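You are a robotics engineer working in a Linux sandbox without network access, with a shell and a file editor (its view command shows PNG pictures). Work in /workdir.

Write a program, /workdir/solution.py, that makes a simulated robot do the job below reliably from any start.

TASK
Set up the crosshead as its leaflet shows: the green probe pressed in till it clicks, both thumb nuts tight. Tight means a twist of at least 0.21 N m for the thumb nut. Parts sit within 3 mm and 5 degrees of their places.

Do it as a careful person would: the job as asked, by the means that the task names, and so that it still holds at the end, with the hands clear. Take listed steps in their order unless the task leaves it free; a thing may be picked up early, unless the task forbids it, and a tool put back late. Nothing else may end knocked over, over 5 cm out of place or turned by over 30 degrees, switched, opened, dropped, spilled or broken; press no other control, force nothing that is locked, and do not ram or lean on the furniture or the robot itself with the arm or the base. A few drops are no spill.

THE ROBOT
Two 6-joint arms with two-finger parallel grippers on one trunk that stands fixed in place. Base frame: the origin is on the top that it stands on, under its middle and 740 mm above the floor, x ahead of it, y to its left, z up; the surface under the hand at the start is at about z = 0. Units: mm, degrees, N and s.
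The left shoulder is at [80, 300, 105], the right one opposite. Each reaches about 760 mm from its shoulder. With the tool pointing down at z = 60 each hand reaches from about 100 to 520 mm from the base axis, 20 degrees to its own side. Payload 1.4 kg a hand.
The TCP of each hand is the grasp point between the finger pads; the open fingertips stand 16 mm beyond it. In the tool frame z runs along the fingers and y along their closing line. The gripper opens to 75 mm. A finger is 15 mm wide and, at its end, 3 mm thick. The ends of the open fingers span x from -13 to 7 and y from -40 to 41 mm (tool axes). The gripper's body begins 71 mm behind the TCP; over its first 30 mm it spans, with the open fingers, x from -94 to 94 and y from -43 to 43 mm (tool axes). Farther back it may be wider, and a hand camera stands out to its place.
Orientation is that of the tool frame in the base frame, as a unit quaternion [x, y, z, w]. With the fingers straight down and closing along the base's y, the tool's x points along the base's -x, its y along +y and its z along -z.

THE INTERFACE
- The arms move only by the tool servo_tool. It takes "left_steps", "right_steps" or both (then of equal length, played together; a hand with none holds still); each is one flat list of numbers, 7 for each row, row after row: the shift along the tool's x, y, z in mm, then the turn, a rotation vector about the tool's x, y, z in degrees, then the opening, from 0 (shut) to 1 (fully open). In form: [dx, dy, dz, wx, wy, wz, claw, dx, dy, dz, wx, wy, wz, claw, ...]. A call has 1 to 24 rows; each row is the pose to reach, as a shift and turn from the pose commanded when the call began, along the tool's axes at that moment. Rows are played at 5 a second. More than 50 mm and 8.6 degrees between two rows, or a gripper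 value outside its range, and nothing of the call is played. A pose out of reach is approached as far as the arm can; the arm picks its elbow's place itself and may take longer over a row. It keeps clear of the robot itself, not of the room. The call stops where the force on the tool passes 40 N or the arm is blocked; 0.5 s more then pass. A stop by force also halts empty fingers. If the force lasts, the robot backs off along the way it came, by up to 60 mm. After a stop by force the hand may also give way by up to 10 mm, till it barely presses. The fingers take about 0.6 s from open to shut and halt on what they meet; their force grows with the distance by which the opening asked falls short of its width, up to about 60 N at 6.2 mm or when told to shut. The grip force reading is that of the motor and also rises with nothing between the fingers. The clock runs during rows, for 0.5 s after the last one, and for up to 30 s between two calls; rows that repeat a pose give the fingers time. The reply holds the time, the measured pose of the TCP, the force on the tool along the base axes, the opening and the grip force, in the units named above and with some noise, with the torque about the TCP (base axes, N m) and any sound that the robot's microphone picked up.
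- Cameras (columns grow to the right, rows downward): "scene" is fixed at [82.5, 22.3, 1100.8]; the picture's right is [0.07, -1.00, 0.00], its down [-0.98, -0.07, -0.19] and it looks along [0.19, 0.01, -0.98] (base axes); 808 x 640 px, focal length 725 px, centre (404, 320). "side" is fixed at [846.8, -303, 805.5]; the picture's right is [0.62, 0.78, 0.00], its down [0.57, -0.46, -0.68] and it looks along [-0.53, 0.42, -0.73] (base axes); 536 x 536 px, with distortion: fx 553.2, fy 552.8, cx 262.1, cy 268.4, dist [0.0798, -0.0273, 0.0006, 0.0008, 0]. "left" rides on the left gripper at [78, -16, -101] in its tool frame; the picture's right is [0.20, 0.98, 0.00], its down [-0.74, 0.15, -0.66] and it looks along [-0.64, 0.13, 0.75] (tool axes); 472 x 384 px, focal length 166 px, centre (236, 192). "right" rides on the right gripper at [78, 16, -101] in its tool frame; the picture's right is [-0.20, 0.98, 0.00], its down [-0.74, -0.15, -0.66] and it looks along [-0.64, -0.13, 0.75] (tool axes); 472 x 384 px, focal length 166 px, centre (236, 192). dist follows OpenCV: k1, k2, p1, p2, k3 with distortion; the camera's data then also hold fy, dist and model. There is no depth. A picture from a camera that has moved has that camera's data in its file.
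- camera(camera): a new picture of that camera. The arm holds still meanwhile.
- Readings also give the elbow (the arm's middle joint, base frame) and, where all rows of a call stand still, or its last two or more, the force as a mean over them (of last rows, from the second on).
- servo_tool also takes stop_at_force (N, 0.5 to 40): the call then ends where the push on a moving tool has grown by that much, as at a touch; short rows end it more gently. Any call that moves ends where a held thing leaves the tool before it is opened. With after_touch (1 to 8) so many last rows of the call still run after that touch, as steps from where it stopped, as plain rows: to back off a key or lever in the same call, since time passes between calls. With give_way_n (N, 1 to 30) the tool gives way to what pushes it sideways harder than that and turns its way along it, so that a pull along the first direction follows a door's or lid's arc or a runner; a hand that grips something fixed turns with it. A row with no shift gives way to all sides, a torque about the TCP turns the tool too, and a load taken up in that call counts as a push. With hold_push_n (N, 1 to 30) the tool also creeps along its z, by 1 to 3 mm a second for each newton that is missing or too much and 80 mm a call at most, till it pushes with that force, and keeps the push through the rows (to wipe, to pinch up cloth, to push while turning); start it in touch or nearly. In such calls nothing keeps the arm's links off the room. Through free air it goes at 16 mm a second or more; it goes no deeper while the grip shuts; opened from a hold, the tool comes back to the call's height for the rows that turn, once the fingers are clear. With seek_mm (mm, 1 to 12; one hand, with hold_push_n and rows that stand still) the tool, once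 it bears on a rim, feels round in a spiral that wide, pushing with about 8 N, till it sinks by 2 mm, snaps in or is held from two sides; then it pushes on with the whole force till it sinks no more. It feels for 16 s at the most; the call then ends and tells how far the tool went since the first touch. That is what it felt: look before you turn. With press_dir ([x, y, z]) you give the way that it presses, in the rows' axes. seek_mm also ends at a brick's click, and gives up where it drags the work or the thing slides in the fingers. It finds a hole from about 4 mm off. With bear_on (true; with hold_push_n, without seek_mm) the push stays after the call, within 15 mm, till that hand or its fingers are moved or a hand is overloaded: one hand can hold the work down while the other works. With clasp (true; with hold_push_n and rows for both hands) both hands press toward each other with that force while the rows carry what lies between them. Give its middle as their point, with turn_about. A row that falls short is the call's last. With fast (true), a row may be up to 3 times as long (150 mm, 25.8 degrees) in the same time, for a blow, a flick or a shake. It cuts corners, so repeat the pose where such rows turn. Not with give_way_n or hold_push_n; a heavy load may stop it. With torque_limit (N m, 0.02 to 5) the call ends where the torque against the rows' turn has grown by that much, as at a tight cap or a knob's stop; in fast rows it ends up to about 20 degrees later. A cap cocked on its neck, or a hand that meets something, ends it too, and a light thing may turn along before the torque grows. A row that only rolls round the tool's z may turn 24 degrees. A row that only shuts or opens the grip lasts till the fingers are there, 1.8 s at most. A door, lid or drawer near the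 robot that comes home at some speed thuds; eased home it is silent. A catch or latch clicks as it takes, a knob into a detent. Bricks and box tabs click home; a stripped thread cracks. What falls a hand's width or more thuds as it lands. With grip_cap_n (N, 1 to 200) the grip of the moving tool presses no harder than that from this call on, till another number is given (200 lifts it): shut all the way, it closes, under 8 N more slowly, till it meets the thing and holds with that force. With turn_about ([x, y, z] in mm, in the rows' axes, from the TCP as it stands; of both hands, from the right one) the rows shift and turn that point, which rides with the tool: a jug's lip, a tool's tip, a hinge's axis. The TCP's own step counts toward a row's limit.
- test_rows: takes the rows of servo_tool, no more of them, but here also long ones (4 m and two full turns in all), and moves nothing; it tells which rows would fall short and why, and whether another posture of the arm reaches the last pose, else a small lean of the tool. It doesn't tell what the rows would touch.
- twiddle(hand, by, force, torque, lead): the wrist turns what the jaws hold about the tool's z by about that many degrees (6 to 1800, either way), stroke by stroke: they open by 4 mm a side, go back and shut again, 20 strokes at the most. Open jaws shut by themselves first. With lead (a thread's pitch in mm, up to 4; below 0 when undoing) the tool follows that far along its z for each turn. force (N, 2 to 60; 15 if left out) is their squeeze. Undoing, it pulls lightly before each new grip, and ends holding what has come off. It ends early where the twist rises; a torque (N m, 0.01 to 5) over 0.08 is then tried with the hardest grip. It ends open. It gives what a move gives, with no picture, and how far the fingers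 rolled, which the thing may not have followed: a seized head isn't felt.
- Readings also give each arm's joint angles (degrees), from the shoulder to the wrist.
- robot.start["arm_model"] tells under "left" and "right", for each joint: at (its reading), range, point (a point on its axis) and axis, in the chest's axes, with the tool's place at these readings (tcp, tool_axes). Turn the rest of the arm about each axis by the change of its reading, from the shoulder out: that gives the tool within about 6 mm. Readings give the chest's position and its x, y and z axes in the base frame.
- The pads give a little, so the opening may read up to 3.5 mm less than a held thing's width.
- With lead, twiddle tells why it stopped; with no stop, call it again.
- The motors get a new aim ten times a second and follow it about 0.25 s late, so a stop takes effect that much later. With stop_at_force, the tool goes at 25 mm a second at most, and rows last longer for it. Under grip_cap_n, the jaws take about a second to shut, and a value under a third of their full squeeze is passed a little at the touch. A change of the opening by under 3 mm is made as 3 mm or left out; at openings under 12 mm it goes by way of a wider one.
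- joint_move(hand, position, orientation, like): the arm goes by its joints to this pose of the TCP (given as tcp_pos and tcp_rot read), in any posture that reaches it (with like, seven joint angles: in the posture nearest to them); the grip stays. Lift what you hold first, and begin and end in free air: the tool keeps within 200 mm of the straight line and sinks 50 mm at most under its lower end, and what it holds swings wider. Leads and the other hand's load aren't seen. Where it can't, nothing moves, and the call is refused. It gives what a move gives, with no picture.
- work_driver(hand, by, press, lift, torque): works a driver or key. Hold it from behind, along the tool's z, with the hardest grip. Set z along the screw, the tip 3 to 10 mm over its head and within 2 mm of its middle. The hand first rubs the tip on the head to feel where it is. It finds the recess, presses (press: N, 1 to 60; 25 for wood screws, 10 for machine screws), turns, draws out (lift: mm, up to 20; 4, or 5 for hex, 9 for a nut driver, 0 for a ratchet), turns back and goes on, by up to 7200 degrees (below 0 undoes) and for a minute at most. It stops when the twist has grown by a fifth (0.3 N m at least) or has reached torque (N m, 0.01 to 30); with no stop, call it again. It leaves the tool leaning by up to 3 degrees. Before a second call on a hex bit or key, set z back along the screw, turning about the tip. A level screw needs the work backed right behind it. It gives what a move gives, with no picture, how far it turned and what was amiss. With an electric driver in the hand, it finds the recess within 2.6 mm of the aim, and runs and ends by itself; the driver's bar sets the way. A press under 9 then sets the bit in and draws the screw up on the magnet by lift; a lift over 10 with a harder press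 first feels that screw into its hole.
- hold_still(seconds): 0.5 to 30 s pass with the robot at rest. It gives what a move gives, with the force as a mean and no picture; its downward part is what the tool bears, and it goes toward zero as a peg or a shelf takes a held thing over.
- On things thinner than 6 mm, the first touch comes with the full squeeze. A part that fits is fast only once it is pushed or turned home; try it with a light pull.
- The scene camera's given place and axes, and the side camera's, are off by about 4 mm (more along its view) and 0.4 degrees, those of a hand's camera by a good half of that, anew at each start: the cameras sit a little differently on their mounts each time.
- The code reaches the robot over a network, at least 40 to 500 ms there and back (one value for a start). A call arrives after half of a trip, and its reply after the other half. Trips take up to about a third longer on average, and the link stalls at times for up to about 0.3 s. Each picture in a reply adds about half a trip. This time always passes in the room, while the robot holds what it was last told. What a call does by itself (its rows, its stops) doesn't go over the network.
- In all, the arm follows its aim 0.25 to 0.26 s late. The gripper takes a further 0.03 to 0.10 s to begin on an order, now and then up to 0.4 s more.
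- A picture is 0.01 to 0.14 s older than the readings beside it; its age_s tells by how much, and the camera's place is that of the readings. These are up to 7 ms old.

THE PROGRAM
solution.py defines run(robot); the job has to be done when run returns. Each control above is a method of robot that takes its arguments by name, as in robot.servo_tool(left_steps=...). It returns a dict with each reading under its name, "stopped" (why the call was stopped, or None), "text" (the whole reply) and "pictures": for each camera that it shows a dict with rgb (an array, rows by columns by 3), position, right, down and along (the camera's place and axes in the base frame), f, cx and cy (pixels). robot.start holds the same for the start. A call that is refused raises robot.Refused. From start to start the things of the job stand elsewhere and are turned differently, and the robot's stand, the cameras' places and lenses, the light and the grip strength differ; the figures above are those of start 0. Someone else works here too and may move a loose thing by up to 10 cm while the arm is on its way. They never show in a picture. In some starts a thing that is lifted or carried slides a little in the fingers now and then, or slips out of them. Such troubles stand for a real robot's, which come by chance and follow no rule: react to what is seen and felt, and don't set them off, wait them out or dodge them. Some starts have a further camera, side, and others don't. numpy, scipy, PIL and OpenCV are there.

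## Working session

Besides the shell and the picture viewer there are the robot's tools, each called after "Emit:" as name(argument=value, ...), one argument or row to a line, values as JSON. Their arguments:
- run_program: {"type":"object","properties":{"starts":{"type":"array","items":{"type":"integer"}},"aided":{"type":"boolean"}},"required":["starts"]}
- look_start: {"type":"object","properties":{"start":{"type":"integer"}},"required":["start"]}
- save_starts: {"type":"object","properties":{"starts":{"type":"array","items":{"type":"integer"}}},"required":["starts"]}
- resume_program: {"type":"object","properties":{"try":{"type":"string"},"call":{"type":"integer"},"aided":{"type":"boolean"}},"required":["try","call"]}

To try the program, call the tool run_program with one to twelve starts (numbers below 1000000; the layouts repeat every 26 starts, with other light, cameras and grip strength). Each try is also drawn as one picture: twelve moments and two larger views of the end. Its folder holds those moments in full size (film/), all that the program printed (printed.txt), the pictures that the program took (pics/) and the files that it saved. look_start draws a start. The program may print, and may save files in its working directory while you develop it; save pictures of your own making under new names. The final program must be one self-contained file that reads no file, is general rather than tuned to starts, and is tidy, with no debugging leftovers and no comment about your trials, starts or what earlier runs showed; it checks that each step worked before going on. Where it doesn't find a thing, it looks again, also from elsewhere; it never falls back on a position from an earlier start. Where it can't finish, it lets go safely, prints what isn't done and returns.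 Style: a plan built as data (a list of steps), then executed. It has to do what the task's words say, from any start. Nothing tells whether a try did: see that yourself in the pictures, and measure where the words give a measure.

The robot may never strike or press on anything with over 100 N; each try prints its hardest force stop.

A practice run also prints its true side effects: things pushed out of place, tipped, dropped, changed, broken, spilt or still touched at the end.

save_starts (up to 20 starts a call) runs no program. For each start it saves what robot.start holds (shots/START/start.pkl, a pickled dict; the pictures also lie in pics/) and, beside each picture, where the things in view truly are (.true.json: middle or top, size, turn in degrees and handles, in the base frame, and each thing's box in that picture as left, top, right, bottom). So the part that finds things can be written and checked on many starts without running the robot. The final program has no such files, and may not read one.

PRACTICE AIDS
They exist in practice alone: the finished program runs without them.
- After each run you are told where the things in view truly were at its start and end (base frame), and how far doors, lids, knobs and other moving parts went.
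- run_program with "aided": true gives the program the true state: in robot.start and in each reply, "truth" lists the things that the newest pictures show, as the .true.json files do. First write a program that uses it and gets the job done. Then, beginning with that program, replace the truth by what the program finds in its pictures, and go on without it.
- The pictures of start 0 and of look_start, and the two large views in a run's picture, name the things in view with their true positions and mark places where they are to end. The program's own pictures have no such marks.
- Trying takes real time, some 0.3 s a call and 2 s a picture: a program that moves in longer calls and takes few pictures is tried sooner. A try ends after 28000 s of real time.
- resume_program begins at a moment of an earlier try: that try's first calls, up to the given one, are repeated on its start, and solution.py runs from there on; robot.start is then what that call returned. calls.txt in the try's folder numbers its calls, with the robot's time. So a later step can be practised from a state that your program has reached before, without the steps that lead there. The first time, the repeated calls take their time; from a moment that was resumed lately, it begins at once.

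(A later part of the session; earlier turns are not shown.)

Emit:
run_program(
  starts=[106,108,109,110,112,113,116,118,119,123,125,126],
  aided=true,
)

```text
start 106: the program ran to its end; ended at 835 s after 799 calls; force stops 0; side effects: none; picture: runs/037_start106/film.png
truly, at the start (base frame, mm): flow sleeve middle [362.0, 373.0, 20.0], turned 159.0 degrees; brass guider middle [363.0, 286.0, 22.0], turned -138.0 degrees; melt ring middle [194.0, 58.0, 8.0], turned 44.0 degrees; die carrier middle [205.0, 326.0, 11.0], turned 148.0 degrees; nosed die middle [535.0, 462.0, 13.0], turned 108.0 degrees; clamp plate middle [289.0, -123.0, 5.0], turned -60.0 degrees; thrust collar middle [184.0, 239.0, 5.0], turned -128.0 degrees; thrust collar middle [354.0, -240.0, 5.0], turned -92.0 degrees; cartridge heater middle [478.0, 157.0, 29.0], turned 68.0 degrees; cartridge heater middle [88.0, -59.0, 29.0], turned -16.0 degrees; cartridge heater middle [509.0, 102.0, 29.0], turned 97.0 degrees; cartridge heater middle [521.0, 52.0, 29.0], turned 78.0 degrees; thumb nut middle [387.0, -94.0, 7.0], turned 106.0 degrees; thumb nut middle [400.0, 14.0, 7.0], turned -133.0 degrees; heat probe middle [470.0, -5.0, 45.0], turned -90.0 degrees; die polish tin middle [680.0, -405.0, 18.0], turned -42.0 degrees
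truly, at the end (base frame, mm): flow sleeve middle [325.0, 125.0, 60.0], turned 51.0 degrees; brass guider middle [325.0, 126.0, 90.0], turned 132.0 degrees; melt ring middle [325.0, 126.0, 88.0], turned 117.0 degrees; die carrier middle [324.0, 126.0, 101.0], turned 177.0 degrees; nosed die middle [324.0, 126.0, 117.0], turned 27.0 degrees; clamp plate middle [325.0, 126.0, 126.0], turned -90.0 degrees; thrust collar middle [130.0, 280.0, 5.0], turned -127.0 degrees; thrust collar middle [325.0, 166.0, 136.0], turned -51.0 degrees; cartridge heater middle [365.0, 85.0, 61.0], turned 68.0 degrees; cartridge heater middle [365.0, 165.0, 61.0], turned 95.0 degrees; cartridge heater middle [285.0, 165.0, 61.0], turned 137.0 degrees; cartridge heater middle [285.0, 85.0, 61.0], turned 80.0 degrees; thumb nut middle [387.0, -94.0, 7.0], turned 106.0 degrees; thumb nut middle [400.0, 14.0, 7.0], turned -133.0 degrees; heat probe middle [283.0, 125.0, 69.0], turned -49.0 degrees
Stopped: the left arm fell short: left hand out of reach, approached as far as the arm can. Not done: fit the collar, fit the nut, run the nut down, fit the nut, run the nut down, tighten the nut, tighten the nut, tighten the nut, clear the hands.

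start 108: the program ran to its end; ended at 1105 s after 828 calls; force stops 0; side effects: none; picture: runs/037_start108/film.png
truly, at the start (base frame, mm): flow sleeve middle [173.0, -169.0, 20.0], turned 45.0 degrees; brass guider middle [466.0, 116.0, 22.0], turned -100.0 degrees; melt ring middle [464.0, -92.0, 8.0], turned 154.0 degrees; die carrier middle [248.0, 129.0, 11.0], turned -57.0 degrees; nosed die middle [139.0, -50.0, 13.0], turned 78.0 degrees; clamp plate middle [488.0, -562.0, 5.0], turned -147.0 degrees; thrust collar middle [361.0, -53.0, 5.0], turned 89.0 degrees; thrust collar middle [313.0, -321.0, 5.0], turned -44.0 degrees; cartridge heater middle [170.0, -255.0, 29.0], turned -1.0 degrees; cartridge heater middle [353.0, -353.0, 29.0], turned 2.0 degrees; cartridge heater middle [542.0, -228.0, 29.0], turned -32.0 degrees; cartridge heater middle [261.0, -372.0, 29.0], turned 33.0 degrees; thumb nut middle [480.0, -208.0, 7.0], turned 173.0 degrees; thumb nut middle [524.0, -364.0, 7.0], turned 151.0 degrees; heat probe middle [470.0, -305.0, 45.0], turned -90.0 degrees; tooling clipboard middle [650.0, 305.0, 6.0], turned -83.0 degrees
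truly, at the end (base frame, mm): flow sleeve middle [325.0, -175.0, 60.0], turned 115.0 degrees; brass guider middle [325.0, -175.0, 90.0], turned -145.0 degrees; melt ring middle [325.0, -174.0, 88.0], turned -156.0 degrees; die carrier middle [325.0, -175.0, 101.0], turned -57.0 degrees; nosed die middle [325.0, -175.0, 117.0], turned 79.0 degrees; clamp plate middle [325.0, -175.0, 126.0], turned -91.0 degrees; thrust collar middle [325.0, -217.0, 135.0], turned 79.0 degrees; thrust collar middle [326.0, -133.0, 136.0], turned -14.0 degrees; cartridge heater middle [285.0, -215.0, 61.0], turned -84.0 degrees; cartridge heater middle [365.0, -135.0, 61.0], turned 33.0 degrees; cartridge heater middle [285.0, -135.0, 61.0], turned -53.0 degrees; cartridge heater middle [365.0, -215.0, 61.0], turned 33.0 degrees; thumb nut middle [325.0, -133.0, 148.0], turned 33.0 degrees; thumb nut middle [325.0, -217.0, 146.0], turned 16.0 degrees; heat probe middle [283.0, -175.0, 69.0], turned -90.0 degrees
The crosshead is set up.

start 109: the program ran to its end; ended at 1440 s after 848 calls; force stops 0; side effects: none; picture: runs/037_start109/film.png
truly, at the start (base frame, mm): flow sleeve middle [579.0, 511.0, 20.0], turned 124.0 degrees; brass guider middle [398.0, 458.0, 22.0], turned -34.0 degrees; melt ring middle [483.0, 266.0, 8.0], turned 30.0 degrees; die carrier middle [399.0, 358.0, 11.0], turned 118.0 degrees; nosed die middle [511.0, 378.0, 13.0], turned -68.0 degrees; clamp plate middle [211.0, 345.0, 5.0], turned 138.0 degrees; thrust collar middle [159.0, 74.0, 5.0], turned -143.0 degrees; thrust collar middle [464.0, 182.0, 5.0], turned -147.0 degrees; cartridge heater middle [173.0, 161.0, 29.0], turned 29.0 degrees; cartridge heater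 middle [267.0, -211.0, 29.0], turned -126.0 degrees; cartridge heater middle [283.0, -120.0, 29.0], turned 137.0 degrees; cartridge heater middle [250.0, 91.0, 29.0], turned 158.0 degrees; thumb nut middle [149.0, -225.0, 7.0], turned 67.0 degrees; thumb nut middle [184.0, 225.0, 7.0], turned 139.0 degrees; heat probe middle [329.0, 18.0, 45.0], turned -135.0 degrees; copper paste tin middle [293.0, -357.0, 30.0], turned -97.0 degrees
truly, at the end (base frame, mm): flow sleeve middle [318.0, 212.0, 60.0], turned 179.0 degrees; melt ring middle [318.0, 212.0, 88.0], turned 76.0 degrees; die carrier middle [318.0, 213.0, 101.0], turned 133.0 degrees; clamp plate middle [319.0, 213.0, 126.0], turned -135.0 degrees; thrust collar middle [347.0, 242.0, 136.0], turned -83.0 degrees; thrust collar middle [289.0, 183.0, 136.0], turned -173.0 degrees; cartridge heater middle [318.0, 155.0, 61.0], turned -6.0 degrees; cartridge heater middle [262.0, 212.0, 61.0], turned -119.0 degrees; cartridge heater middle [318.0, 268.0, 61.0], turned 143.0 degrees; thumb nut middle [348.0, 242.0, 154.0], turned -168.0 degrees; thumb nut middle [453.0, 326.0, 7.0], turned -164.0 degrees; heat probe middle [288.0, 242.0, 69.0], turned -129.0 degrees
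Stopped: the left hand was held back. Not done: fit the nut, run the nut down, fit the nut, run the nut down, tighten the nut, tighten the nut, tighten the nut, clear the hands.

start 110: the program ran to its end; ended at 1938 s after 1140 calls; force stops 0; side effects: none; picture: runs/037_start110/film.png
truly, at the start (base frame, mm): flow sleeve middle [278.0, -59.0, 20.0], turned 22.0 degrees; brass guider middle [164.0, -105.0, 22.0], turned -130.0 degrees; melt ring middle [413.0, -1.0, 8.0], turned 141.0 degrees; die carrier middle [379.0, 172.0, 11.0], turned 48.0 degrees; nosed die middle [346.0, 58.0, 13.0], turned 62.0 degrees; clamp plate middle [259.0, -361.0, 5.0], turned 22.0 degrees; thrust collar middle [386.0, -341.0, 5.0], turned -93.0 degrees; thrust collar middle [497.0, -43.0, 5.0], turned -73.0 degrees; cartridge heater middle [462.0, -250.0, 29.0], turned -135.0 degrees; cartridge heater middle [487.0, -122.0, 29.0], turned -105.0 degrees; cartridge heater middle [660.0, -359.0, 29.0], turned -143.0 degrees; cartridge heater middle [386.0, -406.0, 29.0], turned 83.0 degrees; thumb nut middle [759.0, -179.0, 7.0], turned -142.0 degrees; thumb nut middle [719.0, -416.0, 7.0], turned 29.0 degrees; heat probe middle [548.0, -166.0, 45.0], turned -45.0 degrees; tooling clipboard middle [244.0, 392.0, 6.0], turned -38.0 degrees
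truly, at the end (base frame, mm): flow sleeve middle [353.0, -177.0, 60.0], turned -73.0 degrees; brass guider middle [353.0, -177.0, 90.0], turned 127.0 degrees; melt ring middle [353.0, -177.0, 88.0], turned 75.0 degrees; die carrier middle [352.0, -177.0, 101.0], turned 12.0 degrees; nosed die middle [352.0, -177.0, 117.0], turned -2.0 degrees; clamp plate middle [353.0, -176.0, 126.0], turned -46.0 degrees; thrust collar middle [325.0, -147.0, 136.0], turned -58.0 degrees; thrust collar middle [384.0, -207.0, 135.0], turned -70.0 degrees; cartridge heater middle [410.0, -177.0, 61.0], turned -120.0 degrees; cartridge heater middle [297.0, -177.0, 61.0], turned -50.0 degrees; cartridge heater middle [354.0, -233.0, 61.0], turned -89.0 degrees; cartridge heater middle [354.0, -120.0, 61.0], turned 168.0 degrees; thumb nut middle [383.0, -207.0, 146.0], turned 131.0 degrees; thumb nut middle [324.0, -147.0, 148.0], turned 24.0 degrees; heat probe middle [324.0, -206.0, 69.0], turned -11.0 degrees
The crosshead is set up.

start 112: the program ran to its end; ended at 1141 s after 477 calls; force stops 0; side effects: none; picture: runs/037_start112/film.png
truly, at the start (base frame, mm): flow sleeve middle [248.0, 555.0, 20.0], turned -74.0 degrees; brass guider middle [210.0, 346.0, 22.0], turned 109.0 degrees; melt ring middle [292.0, 425.0, 8.0], turned -56.0 degrees; die carrier middle [429.0, 377.0, 11.0], turned -83.0 degrees; nosed die middle [511.0, 430.0, 13.0], turned -15.0 degrees; clamp plate middle [298.0, -120.0, 5.0], turned -110.0 degrees; thrust collar middle [357.0, 89.0, 5.0], turned 27.0 degrees; thrust collar middle [166.0, 280.0, 5.0], turned 177.0 degrees; cartridge heater middle [535.0, 190.0, 29.0], turned 136.0 degrees; cartridge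 heater middle [400.0, 105.0, 29.0], turned 62.0 degrees; cartridge heater middle [291.0, 100.0, 29.0], turned -96.0 degrees; cartridge heater middle [248.0, 60.0, 29.0], turned -34.0 degrees; thumb nut middle [310.0, 352.0, 7.0], turned -62.0 degrees; thumb nut middle [448.0, 156.0, 7.0], turned -103.0 degrees; heat probe middle [470.0, 95.0, 45.0], turned -90.0 degrees; crosshead leaflet middle [664.0, 197.0, 133.0], turned -89.0 degrees
truly, at the end (base frame, mm): flow sleeve middle [325.0, 225.0, 60.0], turned 146.0 degrees; brass guider middle [262.0, 334.0, 15.0], turned 65.0 degrees; melt ring middle [292.0, 425.0, 8.0], turned -56.0 degrees; die carrier middle [429.0, 377.0, 11.0], turned -83.0 degrees; nosed die middle [511.0, 430.0, 13.0], turned -15.0 degrees; clamp plate middle [298.0, -120.0, 5.0], turned -110.0 degrees; thrust collar middle [357.0, 89.0, 5.0], turned 27.0 degrees; thrust collar middle [166.0, 280.0, 5.0], turned 177.0 degrees; cartridge heater middle [535.0, 190.0, 29.0], turned 136.0 degrees; cartridge heater middle [400.0, 105.0, 29.0], turned 62.0 degrees; cartridge heater middle [291.0, 100.0, 29.0], turned -96.0 degrees; cartridge heater middle [248.0, 60.0, 29.0], turned -34.0 degrees; thumb nut middle [310.0, 352.0, 7.0], turned -62.0 degrees; thumb nut middle [448.0, 156.0, 7.0], turned -103.0 degrees; heat probe middle [470.0, 95.0, 45.0], turned -90.0 degrees
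Stopped: the guider is not where it was seen. Not done: fit the guider, fit the ring, fit the carrier, fit the die, fit the heater, fit the heater, fit the heater, fit the heater, fit the probe, press the probe in, fit the plate, fit the collar, fit the collar, fit the nut, run the nut down, fit the nut, run the nut down, tighten the nut, tighten the nut, tighten the nut, clear the hands.

start 113: the program ran to its end; ended at 1389 s after 1091 calls; force stops 0; side effects: none; picture: runs/037_start113/film.png
truly, at the start (base frame, mm): flow sleeve middle [300.0, 284.0, 20.0], turned 17.0 degrees; brass guider middle [165.0, 278.0, 22.0], turned -13.0 degrees; melt ring middle [487.0, 237.0, 8.0], turned -67.0 degrees; die carrier middle [187.0, 367.0, 11.0], turned 101.0 degrees; nosed die middle [332.0, 460.0, 13.0], turned -120.0 degrees; clamp plate middle [293.0, -29.0, 5.0], turned 166.0 degrees; thrust collar middle [414.0, -272.0, 5.0], turned -7.0 degrees; thrust collar middle [580.0, -61.0, 5.0], turned -75.0 degrees; cartridge heater middle [443.0, 98.0, 29.0], turned 3.0 degrees; cartridge heater middle [571.0, -160.0, 29.0], turned -6.0 degrees; cartridge heater middle [575.0, -112.0, 29.0], turned 162.0 degrees; cartridge heater middle [528.0, 51.0, 29.0], turned -7.0 degrees; thumb nut middle [468.0, 142.0, 7.0], turned -64.0 degrees; thumb nut middle [135.0, -41.0, 7.0], turned -26.0 degrees; heat probe middle [470.0, -5.0, 45.0], turned -90.0 degrees; crosshead leaflet middle [664.0, 184.0, 133.0], turned -93.0 degrees
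truly, at the end (base frame, mm): flow sleeve middle [325.0, 125.0, 60.0], turned -74.0 degrees; brass guider middle [325.0, 125.0, 90.0], turned -87.0 degrees; melt ring middle [324.0, 126.0, 88.0], turned -136.0 degrees; die carrier middle [324.0, 126.0, 101.0], turned 112.0 degrees; nosed die middle [324.0, 126.0, 117.0], turned 150.0 degrees; clamp plate middle [325.0, 126.0, 126.0], turned 90.0 degrees; thrust collar middle [326.0, 167.0, 136.0], turned 37.0 degrees; thrust collar middle [325.0, 83.0, 135.0], turned -99.0 degrees; cartridge heater middle [365.0, 165.0, 61.0], turned 64.0 degrees; cartridge heater middle [365.0, 85.0, 61.0], turned 29.0 degrees; cartridge heater middle [285.0, 85.0, 61.0], turned 173.0 degrees; cartridge heater middle [285.0, 165.0, 61.0], turned -19.0 degrees; thumb nut middle [325.0, 83.0, 146.0], turned -141.0 degrees; thumb nut middle [325.0, 167.0, 148.0], turned -63.0 degrees; heat probe middle [283.0, 125.0, 69.0], turned -50.0 degrees
The crosshead is set up.

start 116: the program ran to its end; ended at 1278 s after 965 calls; force stops 0; side effects: none; picture: runs/037_start116/film.png
truly, at the start (base frame, mm): flow sleeve middle [473.0, 325.0, 20.0], turned 110.0 degrees; brass guider middle [154.0, 217.0, 22.0], turned -103.0 degrees; melt ring middle [199.0, 312.0, 8.0], turned -151.0 degrees; die carrier middle [462.0, 522.0, 11.0], turned 112.0 degrees; nosed die middle [258.0, 406.0, 13.0], turned 127.0 degrees; clamp plate middle [451.0, 214.0, 5.0], turned -90.0 degrees; thrust collar middle [219.0, 33.0, 5.0], turned 138.0 degrees; thrust collar middle [289.0, -110.0, 5.0], turned -133.0 degrees; cartridge heater middle [359.0, 13.0, 29.0], turned -159.0 degrees; cartridge heater middle [222.0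, 129.0, 29.0], turned 144.0 degrees; cartridge heater middle [454.0, -137.0, 29.0], turned -154.0 degrees; cartridge heater middle [395.0, 52.0, 29.0], turned 2.0 degrees; thumb nut middle [534.0, 243.0, 7.0], turned 169.0 degrees; thumb nut middle [547.0, 115.0, 7.0], turned -16.0 degrees; heat probe middle [470.0, 95.0, 45.0], turned -90.0 degrees; crosshead leaflet middle [679.0, 225.0, 133.0], turned -90.0 degrees
truly, at the end (base frame, mm): flow sleeve middle [325.0, 225.0, 60.0], turned 10.0 degrees; brass guider middle [324.0, 225.0, 90.0], turned 168.0 degrees; melt ring middle [324.0, 225.0, 88.0], turned 170.0 degrees; die carrier middle [324.0, 225.0, 101.0], turned 13.0 degrees; nosed die middle [324.0, 225.0, 117.0], turned 10.0 degrees; clamp plate middle [325.0, 225.0, 126.0], turned -91.0 degrees; thrust collar middle [326.0, 267.0, 136.0], turned 154.0 degrees; thrust collar middle [324.0, 182.0, 135.0], turned -111.0 degrees; cartridge heater middle [365.0, 185.0, 61.0], turned -139.0 degrees; cartridge heater middle [365.0, 265.0, 61.0], turned -156.0 degrees; cartridge heater middle [285.0, 185.0, 61.0], turned -133.0 degrees; cartridge heater middle [285.0, 265.0, 61.0], turned -9.0 degrees; thumb nut middle [325.0, 267.0, 147.0], turned 179.0 degrees; thumb nut middle [325.0, 183.0, 146.0], turned 90.0 degrees; heat probe middle [283.0, 225.0, 69.0], turned -73.0 degrees
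The crosshead is set up.

start 118: the program ran to its end; ended at 1708 s after 933 calls; force stops 0; side effects: none; picture: runs/037_start118/film.png
truly, at the start (base frame, mm): flow sleeve middle [295.0, -17.0, 20.0], turned 119.0 degrees; brass guider middle [432.0, -279.0, 22.0], turned 151.0 degrees; melt ring middle [415.0, -56.0, 8.0], turned 131.0 degrees; die carrier middle [175.0, -89.0, 11.0], turned 118.0 degrees; nosed die middle [275.0, 85.0, 13.0], turned -7.0 degrees; clamp plate middle [188.0, -228.0, 5.0], turned -141.0 degrees; thrust collar middle [462.0, -423.0, 5.0], turned 121.0 degrees; thrust collar middle [559.0, -103.0, 5.0], turned 36.0 degrees; cartridge heater middle [482.0, -263.0, 29.0], turned 32.0 degrees; cartridge heater middle [350.0, -311.0, 29.0], turned -4.0 degrees; cartridge heater middle [567.0, -364.0, 29.0], turned 95.0 degrees; cartridge heater middle [765.0, -161.0, 29.0], turned 108.0 degrees; thumb nut middle [463.0, -107.0, 7.0], turned 41.0 degrees; thumb nut middle [616.0, -143.0, 7.0], turned -91.0 degrees; heat probe middle [548.0, -166.0, 45.0], turned -45.0 degrees; tooling clipboard middle [244.0, 392.0, 6.0], turned -38.0 degrees
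truly, at the end (base frame, mm): flow sleeve middle [353.0, -177.0, 60.0], turned 25.0 degrees; brass guider middle [353.0, -177.0, 90.0], turned 97.0 degrees; melt ring middle [353.0, -177.0, 88.0], turned 7.0 degrees; die carrier middle [352.0, -177.0, 101.0], turned 33.0 degrees; nosed die middle [353.0, -177.0, 117.0], turned -88.0 degrees; clamp plate middle [353.0, -177.0, 126.0], turned 134.0 degrees; thrust collar middle [325.0, -147.0, 136.0], turned 167.0 degrees; thrust collar middle [384.0, -207.0, 135.0], turned -5.0 degrees; cartridge heater middle [410.0, -177.0, 61.0], turned 46.0 degrees; cartridge heater middle [353.0, -120.0, 61.0], turned 61.0 degrees; cartridge heater middle [297.0, -177.0, 61.0], turned 140.0 degrees; cartridge heater middle [354.0, -234.0, 61.0], turned -109.0 degrees; thumb nut middle [324.0, -147.0, 148.0], turned -103.0 degrees; thumb nut middle [383.0, -207.0, 146.0], turned 58.0 degrees; heat probe middle [324.0, -207.0, 69.0], turned -9.0 degrees
The crosshead is set up.

start 119: the program ran to its end; ended at 1310 s after 832 calls; force stops 0; side effects: none; picture: runs/037_start119/film.png
truly, at the start (base frame, mm): flow sleeve middle [485.0, 170.0, 20.0], turned -103.0 degrees; brass guider middle [179.0, 184.0, 22.0], turned -26.0 degrees; melt ring middle [397.0, -15.0, 8.0], turned 115.0 degrees; die carrier middle [476.0, 315.0, 11.0], turned 155.0 degrees; nosed die middle [370.0, 282.0, 13.0], turned -22.0 degrees; clamp plate middle [287.0, -193.0, 5.0], turned 2.0 degrees; thrust collar middle [257.0, -133.0, 5.0], turned -134.0 degrees; thrust collar middle [304.0, -43.0, 5.0], turned -10.0 degrees; cartridge heater middle [439.0, 48.0, 29.0], turned -92.0 degrees; cartridge heater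 middle [99.0, 79.0, 29.0], turned -72.0 degrees; cartridge heater middle [540.0, -18.0, 29.0], turned -100.0 degrees; cartridge heater middle [605.0, -245.0, 29.0], turned 90.0 degrees; thumb nut middle [624.0, -177.0, 7.0], turned -72.0 degrees; thumb nut middle [239.0, 6.0, 7.0], turned 153.0 degrees; heat probe middle [470.0, -5.0, 45.0], turned -90.0 degrees; crosshead leaflet middle [685.0, 141.0, 133.0], turned -91.0 degrees
truly, at the end (base frame, mm): flow sleeve middle [325.0, 125.0, 60.0], turned -173.0 degrees; brass guider middle [325.0, 125.0, 90.0], turned -106.0 degrees; melt ring middle [324.0, 126.0, 88.0], turned -175.0 degrees; die carrier middle [324.0, 126.0, 101.0], turned 85.0 degrees; nosed die middle [324.0, 126.0, 117.0], turned -81.0 degrees; clamp plate middle [325.0, 126.0, 126.0], turned 89.0 degrees; thrust collar middle [325.0, 83.0, 135.0], turned -109.0 degrees; thrust collar middle [326.0, 167.0, 136.0], turned 20.0 degrees; cartridge heater middle [365.0, 85.0, 61.0], turned -62.0 degrees; cartridge heater middle [365.0, 165.0, 61.0], turned -22.0 degrees; cartridge heater middle [285.0, 165.0, 61.0], turned -86.0 degrees; cartridge heater middle [285.0, 85.0, 61.0], turned 137.0 degrees; thumb nut middle [325.0, 83.0, 147.0], turned 161.0 degrees; thumb nut middle [325.0, 167.0, 147.0], turned -57.0 degrees; heat probe middle [283.0, 125.0, 69.0], turned -49.0 degrees
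The crosshead is set up.

start 123: the program ran to its end; ended at 1025 s after 615 calls; force stops 0; side effects: none; picture: runs/037_start123/film.png
truly, at the start (base frame, mm): flow sleeve middle [277.0, 608.0, 20.0], turned 95.0 degrees; brass guider middle [441.0, 282.0, 22.0], turned -78.0 degrees; melt ring middle [414.0, 410.0, 8.0], turned 46.0 degrees; die carrier middle [184.0, 351.0, 11.0], turned -156.0 degrees; nosed die middle [431.0, 495.0, 13.0], turned -80.0 degrees; clamp plate middle [318.0, 23.0, 5.0], turned 21.0 degrees; thrust collar middle [327.0, -120.0, 5.0], turned 97.0 degrees; thrust collar middle [480.0, 209.0, 5.0], turned 140.0 degrees; cartridge heater middle [499.0, -130.0, 29.0], turned -94.0 degrees; cartridge heater middle [408.0, 67.0, 29.0], turned -56.0 degrees; cartridge heater middle [226.0, 19.0, 29.0], turned 116.0 degrees; cartridge heater middle [439.0, 194.0, 29.0], turned 98.0 degrees; thumb nut middle [682.0, 22.0, 7.0], turned -31.0 degrees; thumb nut middle [565.0, -14.0, 7.0], turned -114.0 degrees; heat probe middle [470.0, 95.0, 45.0], turned -90.0 degrees; crosshead leaflet middle [653.0, 283.0, 133.0], turned -93.0 degrees
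truly, at the end (base frame, mm): flow sleeve middle [325.0, 225.0, 60.0], turned -45.0 degrees; brass guider middle [324.0, 225.0, 90.0], turned 172.0 degrees; melt ring middle [324.0, 225.0, 88.0], turned -54.0 degrees; die carrier middle [324.0, 226.0, 101.0], turned -117.0 degrees; nosed die middle [324.0, 226.0, 117.0], turned -169.0 degrees; clamp plate middle [325.0, 226.0, 126.0], turned -90.0 degrees; thrust collar middle [326.0, 267.0, 136.0], turned 147.0 degrees; thrust collar middle [325.0, 182.0, 136.0], turned 82.0 degrees; cartridge heater middle [285.0, 185.0, 61.0], turned -75.0 degrees; cartridge heater middle [285.0, 265.0, 61.0], turned -16.0 degrees; cartridge heater middle [365.0, 265.0, 61.0], turned -165.0 degrees; cartridge heater middle [365.0, 185.0, 61.0], turned 118.0 degrees; thumb nut middle [675.0, 19.0, 7.0], turned -24.0 degrees; thumb nut middle [325.0, 267.0, 148.0], turned 75.0 degrees; heat probe middle [283.0, 225.0, 69.0], turned -60.0 degrees; copper paste tin middle [710.0, -195.0, 30.0], turned -52.0 degrees
Stopped: the right arm does not reach there. Not done: fit the nut, run the nut down, tighten the nut, tighten the nut, tighten the nut, clear the hands.

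start 125: the program ran to its end; ended at 1329 s after 890 calls; force stops 0; side effects: none; picture: runs/037_start125/film.png
truly, at the start (base frame, mm): flow sleeve middle [283.0, -317.0, 20.0], turned -16.0 degrees; brass guider middle [439.0, -9.0, 22.0], turned 90.0 degrees; melt ring middle [532.0, -332.0, 8.0], turned -85.0 degrees; die carrier middle [324.0, 197.0, 11.0], turned 62.0 degrees; nosed die middle [145.0, 21.0, 13.0], turned -38.0 degrees; clamp plate middle [471.0, -169.0, 5.0], turned -53.0 degrees; thrust collar middle [181.0, -191.0, 5.0], turned -180.0 degrees; thrust collar middle [258.0, -55.0, 5.0], turned -167.0 degrees; cartridge heater middle [375.0, -583.0, 29.0], turned 22.0 degrees; cartridge heater middle [528.0, -270.0, 29.0], turned 152.0 degrees; cartridge heater middle [368.0, -298.0, 29.0], turned -26.0 degrees; cartridge heater middle [519.0, -414.0, 29.0], turned -113.0 degrees; thumb nut middle [319.0, -388.0, 7.0], turned 99.0 degrees; thumb nut middle [320.0, -481.0, 7.0], turned -29.0 degrees; heat probe middle [470.0, -305.0, 45.0], turned -90.0 degrees; tooling clipboard middle [650.0, 305.0, 6.0], turned -83.0 degrees
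truly, at the end (base frame, mm): flow sleeve middle [325.0, -175.0, 60.0], turned 74.0 degrees; brass guider middle [324.0, -175.0, 90.0], turned 141.0 degrees; melt ring middle [324.0, -174.0, 88.0], turned 35.0 degrees; die carrier middle [324.0, -175.0, 101.0], turned 12.0 degrees; nosed die middle [325.0, -175.0, 117.0], turned -59.0 degrees; clamp plate middle [325.0, -175.0, 126.0], turned 89.0 degrees; thrust collar middle [325.0, -217.0, 135.0], turned 109.0 degrees; thrust collar middle [326.0, -133.0, 136.0], turned 151.0 degrees; cartridge heater middle [365.0, -215.0, 61.0], turned 43.0 degrees; cartridge heater middle [285.0, -215.0, 61.0], turned 151.0 degrees; cartridge heater middle [365.0, -135.0, 61.0], turned -6.0 degrees; cartridge heater middle [285.0, -135.0, 61.0], turned -113.0 degrees; thumb nut middle [325.0, -133.0, 147.0], turned -87.0 degrees; thumb nut middle [325.0, -217.0, 146.0], turned -148.0 degrees; heat probe middle [283.0, -175.0, 69.0], turned -91.0 degrees
The crosshead is set up.

start 126: the program ran to its end; ended at 1203 s after 918 calls; force stops 0; side effects: none; picture: runs/037_start126/film.png
truly, at the start (base frame, mm): flow sleeve middle [400.0, 460.0, 20.0], turned -129.0 degrees; brass guider middle [377.0, 232.0, 22.0], turned 81.0 degrees; melt ring middle [506.0, 251.0, 8.0], turned -1.0 degrees; die carrier middle [431.0, 335.0, 11.0], turned -99.0 degrees; nosed die middle [475.0, 136.0, 13.0], turned -43.0 degrees; clamp plate middle [300.0, -104.0, 5.0], turned -96.0 degrees; thrust collar middle [400.0, -249.0, 5.0], turned 97.0 degrees; thrust collar middle [184.0, 188.0, 5.0], turned -47.0 degrees; cartridge heater middle [445.0, 221.0, 29.0], turned -89.0 degrees; cartridge heater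 middle [424.0, 35.0, 29.0], turned -171.0 degrees; cartridge heater middle [546.0, 38.0, 29.0], turned -173.0 degrees; cartridge heater middle [524.0, 130.0, 29.0], turned -151.0 degrees; thumb nut middle [261.0, -300.0, 7.0], turned 74.0 degrees; thumb nut middle [369.0, -58.0, 7.0], turned 153.0 degrees; heat probe middle [470.0, -5.0, 45.0], turned -90.0 degrees; die polish tin middle [680.0, -405.0, 18.0], turned -42.0 degrees
truly, at the end (base frame, mm): flow sleeve middle [325.0, 125.0, 60.0], turned 121.0 degrees; brass guider middle [324.0, 125.0, 90.0], turned -79.0 degrees; melt ring middle [324.0, 126.0, 88.0], turned -71.0 degrees; die carrier middle [324.0, 126.0, 101.0], turned -170.0 degrees; nosed die middle [325.0, 126.0, 117.0], turned -104.0 degrees; clamp plate middle [325.0, 125.0, 126.0], turned -91.0 degrees; thrust collar middle [325.0, 83.0, 135.0], turned 120.0 degrees; thrust collar middle [326.0, 167.0, 136.0], turned -105.0 degrees; cartridge heater middle [365.0, 165.0, 61.0], turned -59.0 degrees; cartridge heater middle [365.0, 85.0, 61.0], turned -82.0 degrees; cartridge heater middle [285.0, 85.0, 61.0], turned -145.0 degrees; cartridge heater middle [285.0, 165.0, 61.0], turned -120.0 degrees; thumb nut middle [325.0, 83.0, 146.0], turned -92.0 degrees; thumb nut middle [325.0, 167.0, 147.0], turned -153.0 degrees; heat probe middle [283.0, 125.0, 70.0], turned -48.0 degrees
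The crosshead is set up.
```

```bash
cd /workdir; cat > dev/p.sh <<'EOF'
#!/bin/bash
# p.sh run a b [exclude-regex]
awk -v a=$2 -v b=$3 '$1>=a && $1<=b' /workdir/runs/$1/log.txt | grep -v -E "${4:-calibrated}" | sed -E 's/ +/ /g; s/\[ /[/g' | cut -c1-${W:-150}
EOF
chmod +x dev/p.sh; for s in 106 108 109 110 112 113 116 118 119 123 125 126; do echo "== $s"; grep -E "TROUBLE|STOPPED|thud|rake" runs/037_start$s/log.txt | cut -c1-110 | head -13; done
```

```text
== 106
45 t90 STOPPED stopped in row 5 (left hand): the held thing left the tool; the commanded pose is now the measu
45 t90 TROUBLE the sleeve slipped out of the fingers
114 t186 STOPPED stopped in row 9 (left hand): the held thing left the tool; the commanded pose is now the mea
114 t186 KEY servo_tool heard thud
114 t186 TROUBLE the ring slipped out of the fingers
436 t591 TROUBLE the collar is not where it was seen
460 t620 TROUBLE the left arm fell short: left hand out of reach, approached as far as the arm can
542 t632 rake right 34.94 [-0.31  0.76 -0.57] [-0.31  0.76 -0.57] [-0.25  0.8  -0.54] [-0.22  0.53  0.82] [34.
545 t663 TROUBLE the right arm fell short: right hand out of reach, approached as far as the arm can
628 t679 rake right 34.96 [-0.31  0.76 -0.57] [-0.31  0.76 -0.57] [-0.25  0.8  -0.54] [-0.22  0.53  0.82] [34.
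631 t710 TROUBLE the right arm fell short: right hand out of reach, approached as far as the arm can
714 t727 rake right 34.95 [-0.31  0.76 -0.57] [-0.31  0.76 -0.57] [-0.25  0.8  -0.54] [-0.22  0.53  0.82] [34.
717 t758 TROUBLE the right arm fell short: right hand out of reach, approached as far as the arm can
== 108
== 109
501 t775 TROUBLE the left hand was held back
505 t782 STOPPED stopped in row 4 (left hand): the held thing left the tool; the commanded pose is now the mea
505 t782 TROUBLE the nut slipped out of the fingers
537 t844 TROUBLE the left hand was held back
581 t929 TROUBLE the left hand was held back
623 t1008 TROUBLE the left hand was held back
667 t1090 TROUBLE the left hand was held back
709 t1170 TROUBLE the left hand was held back
750 t1249 TROUBLE the left hand was held back
792 t1330 TROUBLE the left hand was held back
835 t1414 TROUBLE the left hand was held back
== 110
520 t784 rake right 21.41 [ 0.86  0.22 -0.46] [ 0.82  0.07 -0.57] [ 0.77 -0.   -0.64] [0.26 0.58 0.77] [inf in
535 t820 rake right 21.64 [ 0.87  0.24 -0.42] [ 0.83  0.15 -0.54] [ 0.76  0.07 -0.64] [0.22 0.58 0.78] [21.64 
551 t863 rake right 21.86 [ 0.86  0.23 -0.46] [ 0.79  0.22 -0.57] [ 0.76  0.07 -0.64] [0.25 0.59 0.77] [21.86 
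561 t890 TROUBLE the right hand was held back
567 t906 rake right 38.68 [ 0.86  0.23 -0.46] [ 0.81  0.14 -0.57] [ 0.73  0.07 -0.68] [0.26 0.59 0.77] [38.68 
585 t953 rake right 37.74 [ 0.86  0.23 -0.46] [ 0.81  0.14 -0.57] [ 0.74  0.   -0.68] [0.26 0.59 0.77] [37.74 
603 t1000 rake right 37.24 [ 0.84  0.22 -0.5 ] [ 0.79  0.07 -0.61] [ 0.74  0.   -0.68] [0.29 0.6  0.75] [37.24
618 t1044 rake right 29.50 [ 0.83  0.15 -0.54] [ 0.77 -0.   -0.64] [ 0.7  -0.06 -0.71] [0.37 0.57 0.73] [29.50
635 t1091 rake right 30.37 [ 0.79  0.07 -0.61] [ 0.73 -0.06 -0.68] [ 0.7  -0.12 -0.71] [0.48 0.54 0.69] [30.37
651 t1137 rake right 21.78 [ 0.77 -0.   -0.64] [ 0.7  -0.06 -0.71] [ 0.65 -0.18 -0.74] [0.56 0.5  0.66] [21.78
667 t1184 rake right 21.75 [ 0.73 -0.13 -0.68] [ 0.7  -0.13 -0.71] [ 0.62 -0.17 -0.77] [0.66 0.39 0.64] [inf 2
685 t1233 TROUBLE no way to bring the nut to its seat
686 t1233 rake right 19.61 [ 0.7  -0.13 -0.71] [ 0.62 -0.17 -0.77] [ 0.59 -0.16 -0.79] [0.69 0.38 0.61] [inf i
== 112
72 t123 STOPPED stopped in row 6 (left hand): the held thing left the tool; the commanded pose is now the meas
72 t123 TROUBLE the guider slipped out of the fingers
118 t240 TROUBLE the guider is not where it was seen
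170 t374 TROUBLE the left hand was held back
216 t501 TROUBLE the guider is not where it was seen
256 t598 TROUBLE no guider is in sight
301 t703 TROUBLE the guider is not where it was seen
346 t810 TROUBLE the guider is not where it was seen
388 t913 TROUBLE the guider is not where it was seen
428 t1014 TROUBLE no guider is in sight
473 t1132 TROUBLE the guider is not where it was seen
== 113
65 t109 TROUBLE the guider is not where it was seen
536 t686 TROUBLE the nut does not go in
761 t972 TROUBLE the nut does not go in
== 116
143 t212 TROUBLE the die is not where it was seen
162 t247 STOPPED stopped in row 9 (left hand): the held thing left the tool; the commanded pose is now the mea
162 t247 TROUBLE the die slipped out of the fingers
== 118
254 t470 TROUBLE the right hand was held back
264 t506 TROUBLE cannot convert float NaN to integer Traceback (most recent call last):
365 t686 rake left 6.94 [-0.02 -0.64 -0.77] [-0.02 -0.61 -0.79] [-0.02 -0.57 -0.82] [ 0.52  0.65 -0.56] [6.94 
== 119
== 123
583 t939 rake right 6.58 [ 0.75  0.48 -0.46] [ 0.75  0.48 -0.46] [ 0.75  0.48 -0.46] [0.07 0.64 0.77] [inf inf
605 t1013 TROUBLE the right arm does not reach there
606 t1015 TROUBLE the right arm does not reach there
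607 t1016 TROUBLE the right arm does not reach there
608 t1017 TROUBLE the right arm does not reach there
609 t1018 TROUBLE the right arm does not reach there
610 t1020 TROUBLE the right arm does not reach there
611 t1021 TROUBLE the right arm does not reach there
612 t1022 TROUBLE the right arm does not reach there
613 t1023 TROUBLE the right arm does not reach there
614 t1024 TROUBLE the right arm does not reach there
== 125
331 t506 STOPPED stopped in row 4 (right hand): the held thing left the tool; the commanded pose is now the me
331 t506 TROUBLE the plate slipped out of the fingers
== 126
```

```bash
cd /workdir; W=190 dev/p.sh 037_start106 430 548 | head -60; grep -c . runs/037_start106/calls.txt; sed -n 437,470p runs/037_start106/calls.txt | awk '{printf "%s %s; ", $1, $4}'
```

```text
431 t585 TRUTH thrust collar [325. 166. 136.] 0
431 t585 #144 locate block agree 0.79 n 41
431 t585 #145 inspect collar agree 0.60 n 50
431 t585 verified collar 0.60 50 0.09 [0.60 0.37 0.44 0.53 0.39 0.37 0.39 0.27]
431 t585 STATE 18 call 431
432 t585 hold collar left 7.61 tilt -10 [-1.28 0. 3.3 ] 10 80 bank -0.00
433 t589 swept left [0.81 -4.52 114.04 77.53 88.85 7.77] [0.18 0.34 -0.3 0.64 0.11 0.11] [1.45 -0.36 -1.04] False
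434 t589 #146 locate collar agree 0.98 n 64
434 t589 sighted collar [185.29 237.36 0.95] [185.3 237.25 0.01] 0.97
435 t591 swept left [16.71 -11.28 136.89 60.79 86.49 22.5 ] [0.44 0.28 -0.61 0.03 -0.09 0.55] [-1.71 0.85 -0.42] False
436 t591 TRUTH thrust collar [130. 280. 5.] 0
436 t591 #147 locate collar agree 0.04 n 60
436 t591 #148 locate collar agree 0.02 n 54
436 t591 TROUBLE the collar is not where it was seen
439 t598 swept left [-75.93 -35.03 87.55 81.22 89.61 -0.79] [0.88 -0.05 -0.39 0.36 0.72 0.71] [-2.29 -0.2 1.82] False
440 t603 swept right [-78.71 -35.27 88.11 80.99 88.12 -2.59] [2.63 0.07 0.35 -0.48 1.5 2.88] [-6.48 -0.92 0.14] False
441 t603 found 3 of 3 ('nut', 1.03, [392.0, -95.0]) ('collar', 1.03, [136.0, 279.0]) ('nut', 1.01, [405.0, 13.0])
456 t603 hold collar left 29.32 tilt -33 [-3.58 0. 6.03] 25 -160 bank -0.00
457 t615 swept right [2.49 -14.77 56.33 -29.15 92.14 0.82] [-0.95 0.13 0.67 -1.73 -1.01 1.02] [0.87 3.12 0.28] False
458 t618 swept left [-6.58 7.64 117.3 83.81 82.2 12.41] [0.78 0.64 -0.28 0.35 -0.4 0.55] [-1.17 0.99 0.41] False
459 t618 #149 locate collar agree 0.92 n 64
459 t618 sighted collar [132.34 278.96 3.85] [131.1 279.22 0.01] 0.94
460 t620 KEY servo_tool left hand out of reach, approached as far as the arm can row 5 (row 5: the arm would meet the robot's body; short by 20.0 mm and 0.0 degrees)
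460 t620 swept left [-9.2 -4.87 136.67 77.46 83.31 10.14] [0.63 0.32 -0.44 0.19 0.03 0.45] [1.46 0.24 28.89] False
460 t620 TROUBLE the left arm fell short: left hand out of reach, approached as far as the arm can
462 t622 KEY servo_tool left hand out of reach, approached as far as the arm can row 1 (row 1: the arm would meet the robot's body; short by 8.0 mm and 0.0 degrees)
463 t623 anchored False [-9.25 -4.7 136.4 77.38 83.28 10.09] [-8.89 -4.4 136.25 77.44 83.33 10.41]
464 t627 swept left [-73.37 -34.9 87.68 81.02 90.7 1.07] [-1.2 0.02 -0.32 0.37 -0.47 -0.82] [3.38 -0.71 1.4 ] False
465 t632 swept right [-76.4 -35.11 88.07 80.9 88.79 -0.9 ] [1.05 -0.07 0.73 -0.89 0.65 1.85] [-0.93 -0.31 0.16] False
466 t632 found 3 of 3 ('nut', 1.04, [392.0, -95.0]) ('collar', 1.03, [136.0, 279.0]) ('nut', 1.01, [405.0, 13.0])
542 t632 rake right 34.94 [-0.31 0.76 -0.57] [-0.31 0.76 -0.57] [-0.25 0.8 -0.54] [-0.22 0.53 0.82] [34.94 36.58 38.70 40.03 inf]
543 t656 swept left [-1.69 -15.1 57.39 -30.01 89.11 0.9 ] [1.54 0.56 -0.84 -0.01 0.3 -1.3 ] [1.93 2.19 -1.36] False
545 t663 KEY servo_tool right hand out of reach, approached as far as the arm can row 6 (row 6: the arm would meet the other arm; short by 29.0 mm and 5.0 degrees)
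545 t663 swept right [74.49 31.61 76.05 26.78 71.97 70.15] [0.69 0.09 0.56 -1.13 0.37 1.69] [-0.74 -43.91 87.1 ] False
545 t663 TROUBLE the right arm fell short: right hand out of reach, approached as far as the arm can
548 t666 anchored False [74.88 31.78 67.02 35.41 72. 71.53] [75.06 31.88 67.57 34.67 72.31 71.79]
798
437 servo_tool; 438 servo_tool; 439 servo_tool; 440 servo_tool; 441 camera; 442 test_rows; 443 test_rows; 444 test_rows; 445 test_rows; 446 test_rows; 447 test_rows; 448 test_rows; 449 test_rows; 450 test_rows; 451 test_rows; 452 test_rows; 453 test_rows; 454 test_rows; 455 test_rows; 456 test_rows; 457 servo_tool; 458 servo_tool; 459 camera; 460 servo_tool; 461 servo_tool; 462 servo_tool; 463 joint_move; 464 servo_tool; 465 servo_tool; 466 camera; 467 test_rows; 468 test_rows; 469 test_rows; 470 test_rows; 
```

```bash
cd /workdir; W=150 dev/p.sh 037_start109 470 585 "calibrated|locate block|found" | head -90
```

```text
471 t740 above -3.61 -0.25 [-4.2 -0.26 3.14]
472 t742 peck [-2.04 -1.39 0.23] [-1.18 -1.03 -3.24 0.11 -0.79 0.23]
473 t743 sank [-2.77 -0.88 -0.78] [0.65 -1.05 -3.76 0.24 0.35 0.1 ]
474 t744 sank [-2.72 -0.66 -0.68] [-0.03 -0.31 -5.02 0.04 -0.01 0.05]
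475 t744 stopped at [-2.88 -0.9 9.12] [1.42 -0.35]
475 t744 #170 grip nut agree 0.78 n 57
475 t744 slid [-2.93 -0.79 -0.98]
481 t752 above -1.42 1.75 [-2.28 -0.17 0.64]
482 t753 peck [-2.17 -0.06 0.38] [0.26 0.57 -4.02 -0.18 -0.69 0.04]
483 t755 sank [-2.93 -0.19 -0.65] [0.09 -0.08 -4.6 0.04 0.06 -0.01]
484 t756 sank [-3.01 0.04 -0.55] [-0.14 0.1 -5.33 -0.05 -0.09 -0.01]
485 t756 stopped at [-2.96 -0.97 9.1 ] [0.33 -0.88]
485 t756 #172 grip nut agree 0.82 n 68
485 t756 slid [-3.04 -0.95 -1.12]
491 t764 above -0.33 -0.52 [-2.13 -1.36 0.32]
492 t765 peck [-2.04 -1.23 0.04] [1.3 -0.61 -3.12 0.08 -0.31 0.04]
493 t767 sank [-2.72 -0.78 -0.87] [0.13 -0.75 -4.46 0.13 0.11 0.1 ]
494 t768 sank [-2.74 -0.72 -0.89] [-0.14 -0.91 -4.99 0.16 -0.03 0.15]
495 t768 stopped at [-3.21 -0.93 8.99] [-0.54 -0.67]
495 t768 #174 grip nut agree 0.82 n 62
495 t768 slid [-3.04 -1.01 -1.01]
501 t775 TROUBLE the left hand was held back
503 t777 set down [220. 60. 0.] 0.00 [3.00]
504 t780 swept left [6.8 -16.3 111.01 53.06 81.67 -3.55] [-0.76 -3.86 -4.2 0.05 1.71 0.21] [0.4 -0.02 -19.88] True
505 t782 STOPPED stopped in row 4 (left hand): the held thing left the tool; the commanded pose is now the measured one
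505 t782 TROUBLE the nut slipped out of the fingers
506 t783 anchored False [5.4 -27.39 94.31 63.73 89.51 -3.43] [5.27 -27.47 94. 63.52 89.69 -3.56]
507 t786 swept left [-75.4 -37.33 86.15 80.11 92.4 0.69] [-0.55 0.13 -0.35 0.56 -0.69 -0.6 ] [-9.33 -4.26 18.17] False
508 t792 swept right [-74.8 -35.29 87.99 81.16 90.59 0.58] [-0.6 0.26 0.04 0.07 -0.65 -0.14] [-1.07 1.42 0.37] False
510 t795 swept right [-142.15 -35.07 88.43 80.9 88.38 -1.31] [1.63 0.42 -0.39 0.12 1.21 1.09] [-1.61 1.9 -1.76] False
511 t798 swept left [-141. -35.53 87.2 81.13 89.5 -0.82] [0.29 0.13 0.11 0.08 0.36 0.11] [0.36 -3.25 5.31] False
514 t805 swept left [-0.01 -35.28 87.85 81.1 90.12 -0.03] [0.29 0.2 -0.06 -0.06 0.4 0.21] [-1.41 0.4 1.28] False
515 t810 swept right [1.91 -34.86 87.96 81.35 91.39 1.7 ] [-0.74 0.3 -0.49 -0.2 -0.43 -0.74] [-0.77 2.72 -0.99] False
517 t810 hold nut left 10.88 tilt -10 [-1.28 0. 6.8 ] -100 -135 bank 0.00
518 t816 swept right [0.76 -14.89 56.79 -29.99 90.21 -1.29] [-1.14 0.4 -0.39 -0.43 -0.49 0.83] [-0.31 0.69 0.51] False
519 t821 swept left [65.22 -3.61 111.49 79.32 93.06 -32.52] [-0.13 0.42 0.18 -0.39 0.37 -0.07] [-0.31 -1.61 2.06] False
520 t821 #175 locate nut agree 0.88 n 59
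520 t821 sighted nut [192.18 231.33 -1.45] [192.11 231.04 -0. ] 0.86
521 t824 swept left [51.54 -15.31 138.76 62.57 95.03 -45.24] [-0.36 0.23 0.2 -0.18 0.21 -0.41] [1.08 -0.84 0.34] False
522 t824 #176 locate nut agree 0.95 n 57
522 t824 sighted nut [192.56 229.58 0.18] [192.6 229.49 0. ] 0.95
525 t828 at grasp [0.94 -0.4 0.49 0.04 0.05 -0.21] [-0.5 0.9 -0.8]
526 t830 shut 27.90 52.00 [0.04 -0.14 0.55 -0.2 0.03 -0.24] [-0.04 0.68 0.61]
528 t831 TRUTH thumb nut [184. 223. 28.] 1
528 t831 #177 grip nut agree 0.94 n 52
529 t835 swept left [23.11 -2.83 96.5 82.8 97.01 -108.8 ] [-0.03 -0.03 0.16 -0.46 0.3 -0.08] [-0.21 1.07 0.04] True
530 t835 TRUTH thumb nut [348. 244. 170.] 0
530 t835 #180 grip nut agree 0.96 n 52
537 t844 TROUBLE the left hand was held back
539 t846 set down [190. 90. 0.] 0.00 [2.96]
541 t855 swept left [47.44 8.81 116.67 60.87 80.44 49.42] [-0.34 0.36 0.11 -0.27 -0.51 -0.26] [-0.92 -1.49 -1.69] True
542 t855 TRUTH thumb nut [180. 84. 29.] 2
542 t855 #182 grip nut agree 0.81 n 54
550 t866 swept left [46.85 8.83 114.57 63.17 80.2 48.86] [-0.06 -0.35 -0.26 0.31 -0.03 -0.29] [0.67 -0.77 -0.32] False
551 t871 swept left [-74.81 -34.95 87.73 81.09 90.63 -0.1 ] [-0.4 -0.28 -0.09 0.05 -0.47 -0.33] [-1.3 0.21 1.1 ] False
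552 t877 swept right [-75.77 -35.27 87.95 81.11 89.69 0.5 ] [-0.07 0.31 -0.02 -0.13 -0.09 0.22] [-1.22 1.13 0.66] False
553 t877 TRUTH thumb nut [182. 84. 7.] 0
554 t880 swept left [-140.64 -35.47 88.19 80.79 88.82 -0.72] [0.31 0.21 -0.2 0.23 0.56 0.42] [1.38 0.04 0.74] False
555 t884 swept right [-140.96 -34.61 87.99 80.93 89.88 -0.55] [0.59 0. -0.04 -0.1 0.12 0.62] [-3.06 1.2 -0.77] False
558 t890 swept left [0.07 -34.57 87.6 81.4 90.1 0.13] [0.39 -0.07 0.15 -0.11 0.38 0.33] [0.23 -0.01 0.01] False
559 t895 swept right [1.06 -35.17 88.11 81.12 90.35 1.45] [-0.45 0.14 -0.15 -0.2 -0.19 -0.7 ] [-1.11 3.13 -0.44] False
561 t895 hold nut left 2.96 tilt 15 [-0.32 0. 6.92] -60 -15 bank 0.00
562 t902 swept right [-0.12 -15.19 57.2 -30.41 90.01 -0.85] [-0.31 0.66 -0.71 -0.12 -0.31 0.33] [-2.41 -1.01 0.45] False
563 t905 swept left [46.92 -1.9 107.69 59.47 84.53 -10.21] [0.05 0.16 0.2 -0.47 -0.51 -0.05] [-1.19 0.93 -0.77] False
564 t905 #183 locate nut agree 1.00 n 57
564 t905 sighted nut [191.92 88.21 -0.34] [191.95 88.32 -0.01] 1.00
565 t908 swept left [59.49 -8.85 130.39 42.49 86.96 2.29] [-0.01 -0.22 0.34 -0.35 0.28 0.12] [-1. -1.36 0.46] False
566 t908 #184 locate nut agree 0.84 n 61
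566 t908 sighted nut [191.93 88.1 -0.4 ] [191.67 88.38 -0.01] 0.84
569 t913 at grasp [-0.21 0.4 0.26 0.05 0.13 0.03] [0.3 -0.3 0.1]
570 t915 shut 27.90 52.20 [0.36 0.67 0.72 -0.11 0.06 0.12] [0.32 -0.31 0.52]
572 t916 #185 grip nut agree 0.85 n 63
573 t920 swept left [10.08 0.99 89.86 74.24 87.28 -1.93] [-0.28 -0.27 0.18 -0.4 -0.41 -0.1 ] [0.19 0.73 -0.36] True
574 t920 #188 grip nut agree 0.87 n 62
581 t929 TROUBLE the left hand was held back
582 t931 set down [460. 330. 0.] 0.00 [3.75]
583 t935 swept left [-4.95 23.45 95.21 47.01 87.71 -2. ] [-0.09 0.02 0.35 -0.97 -0.49 0.07] [-3.61 1.28 -4.13] True
584 t935 TRUTH thumb nut [448. 329. 26.] 2
584 t935 #190 grip nut agree 0.87 n 65
```

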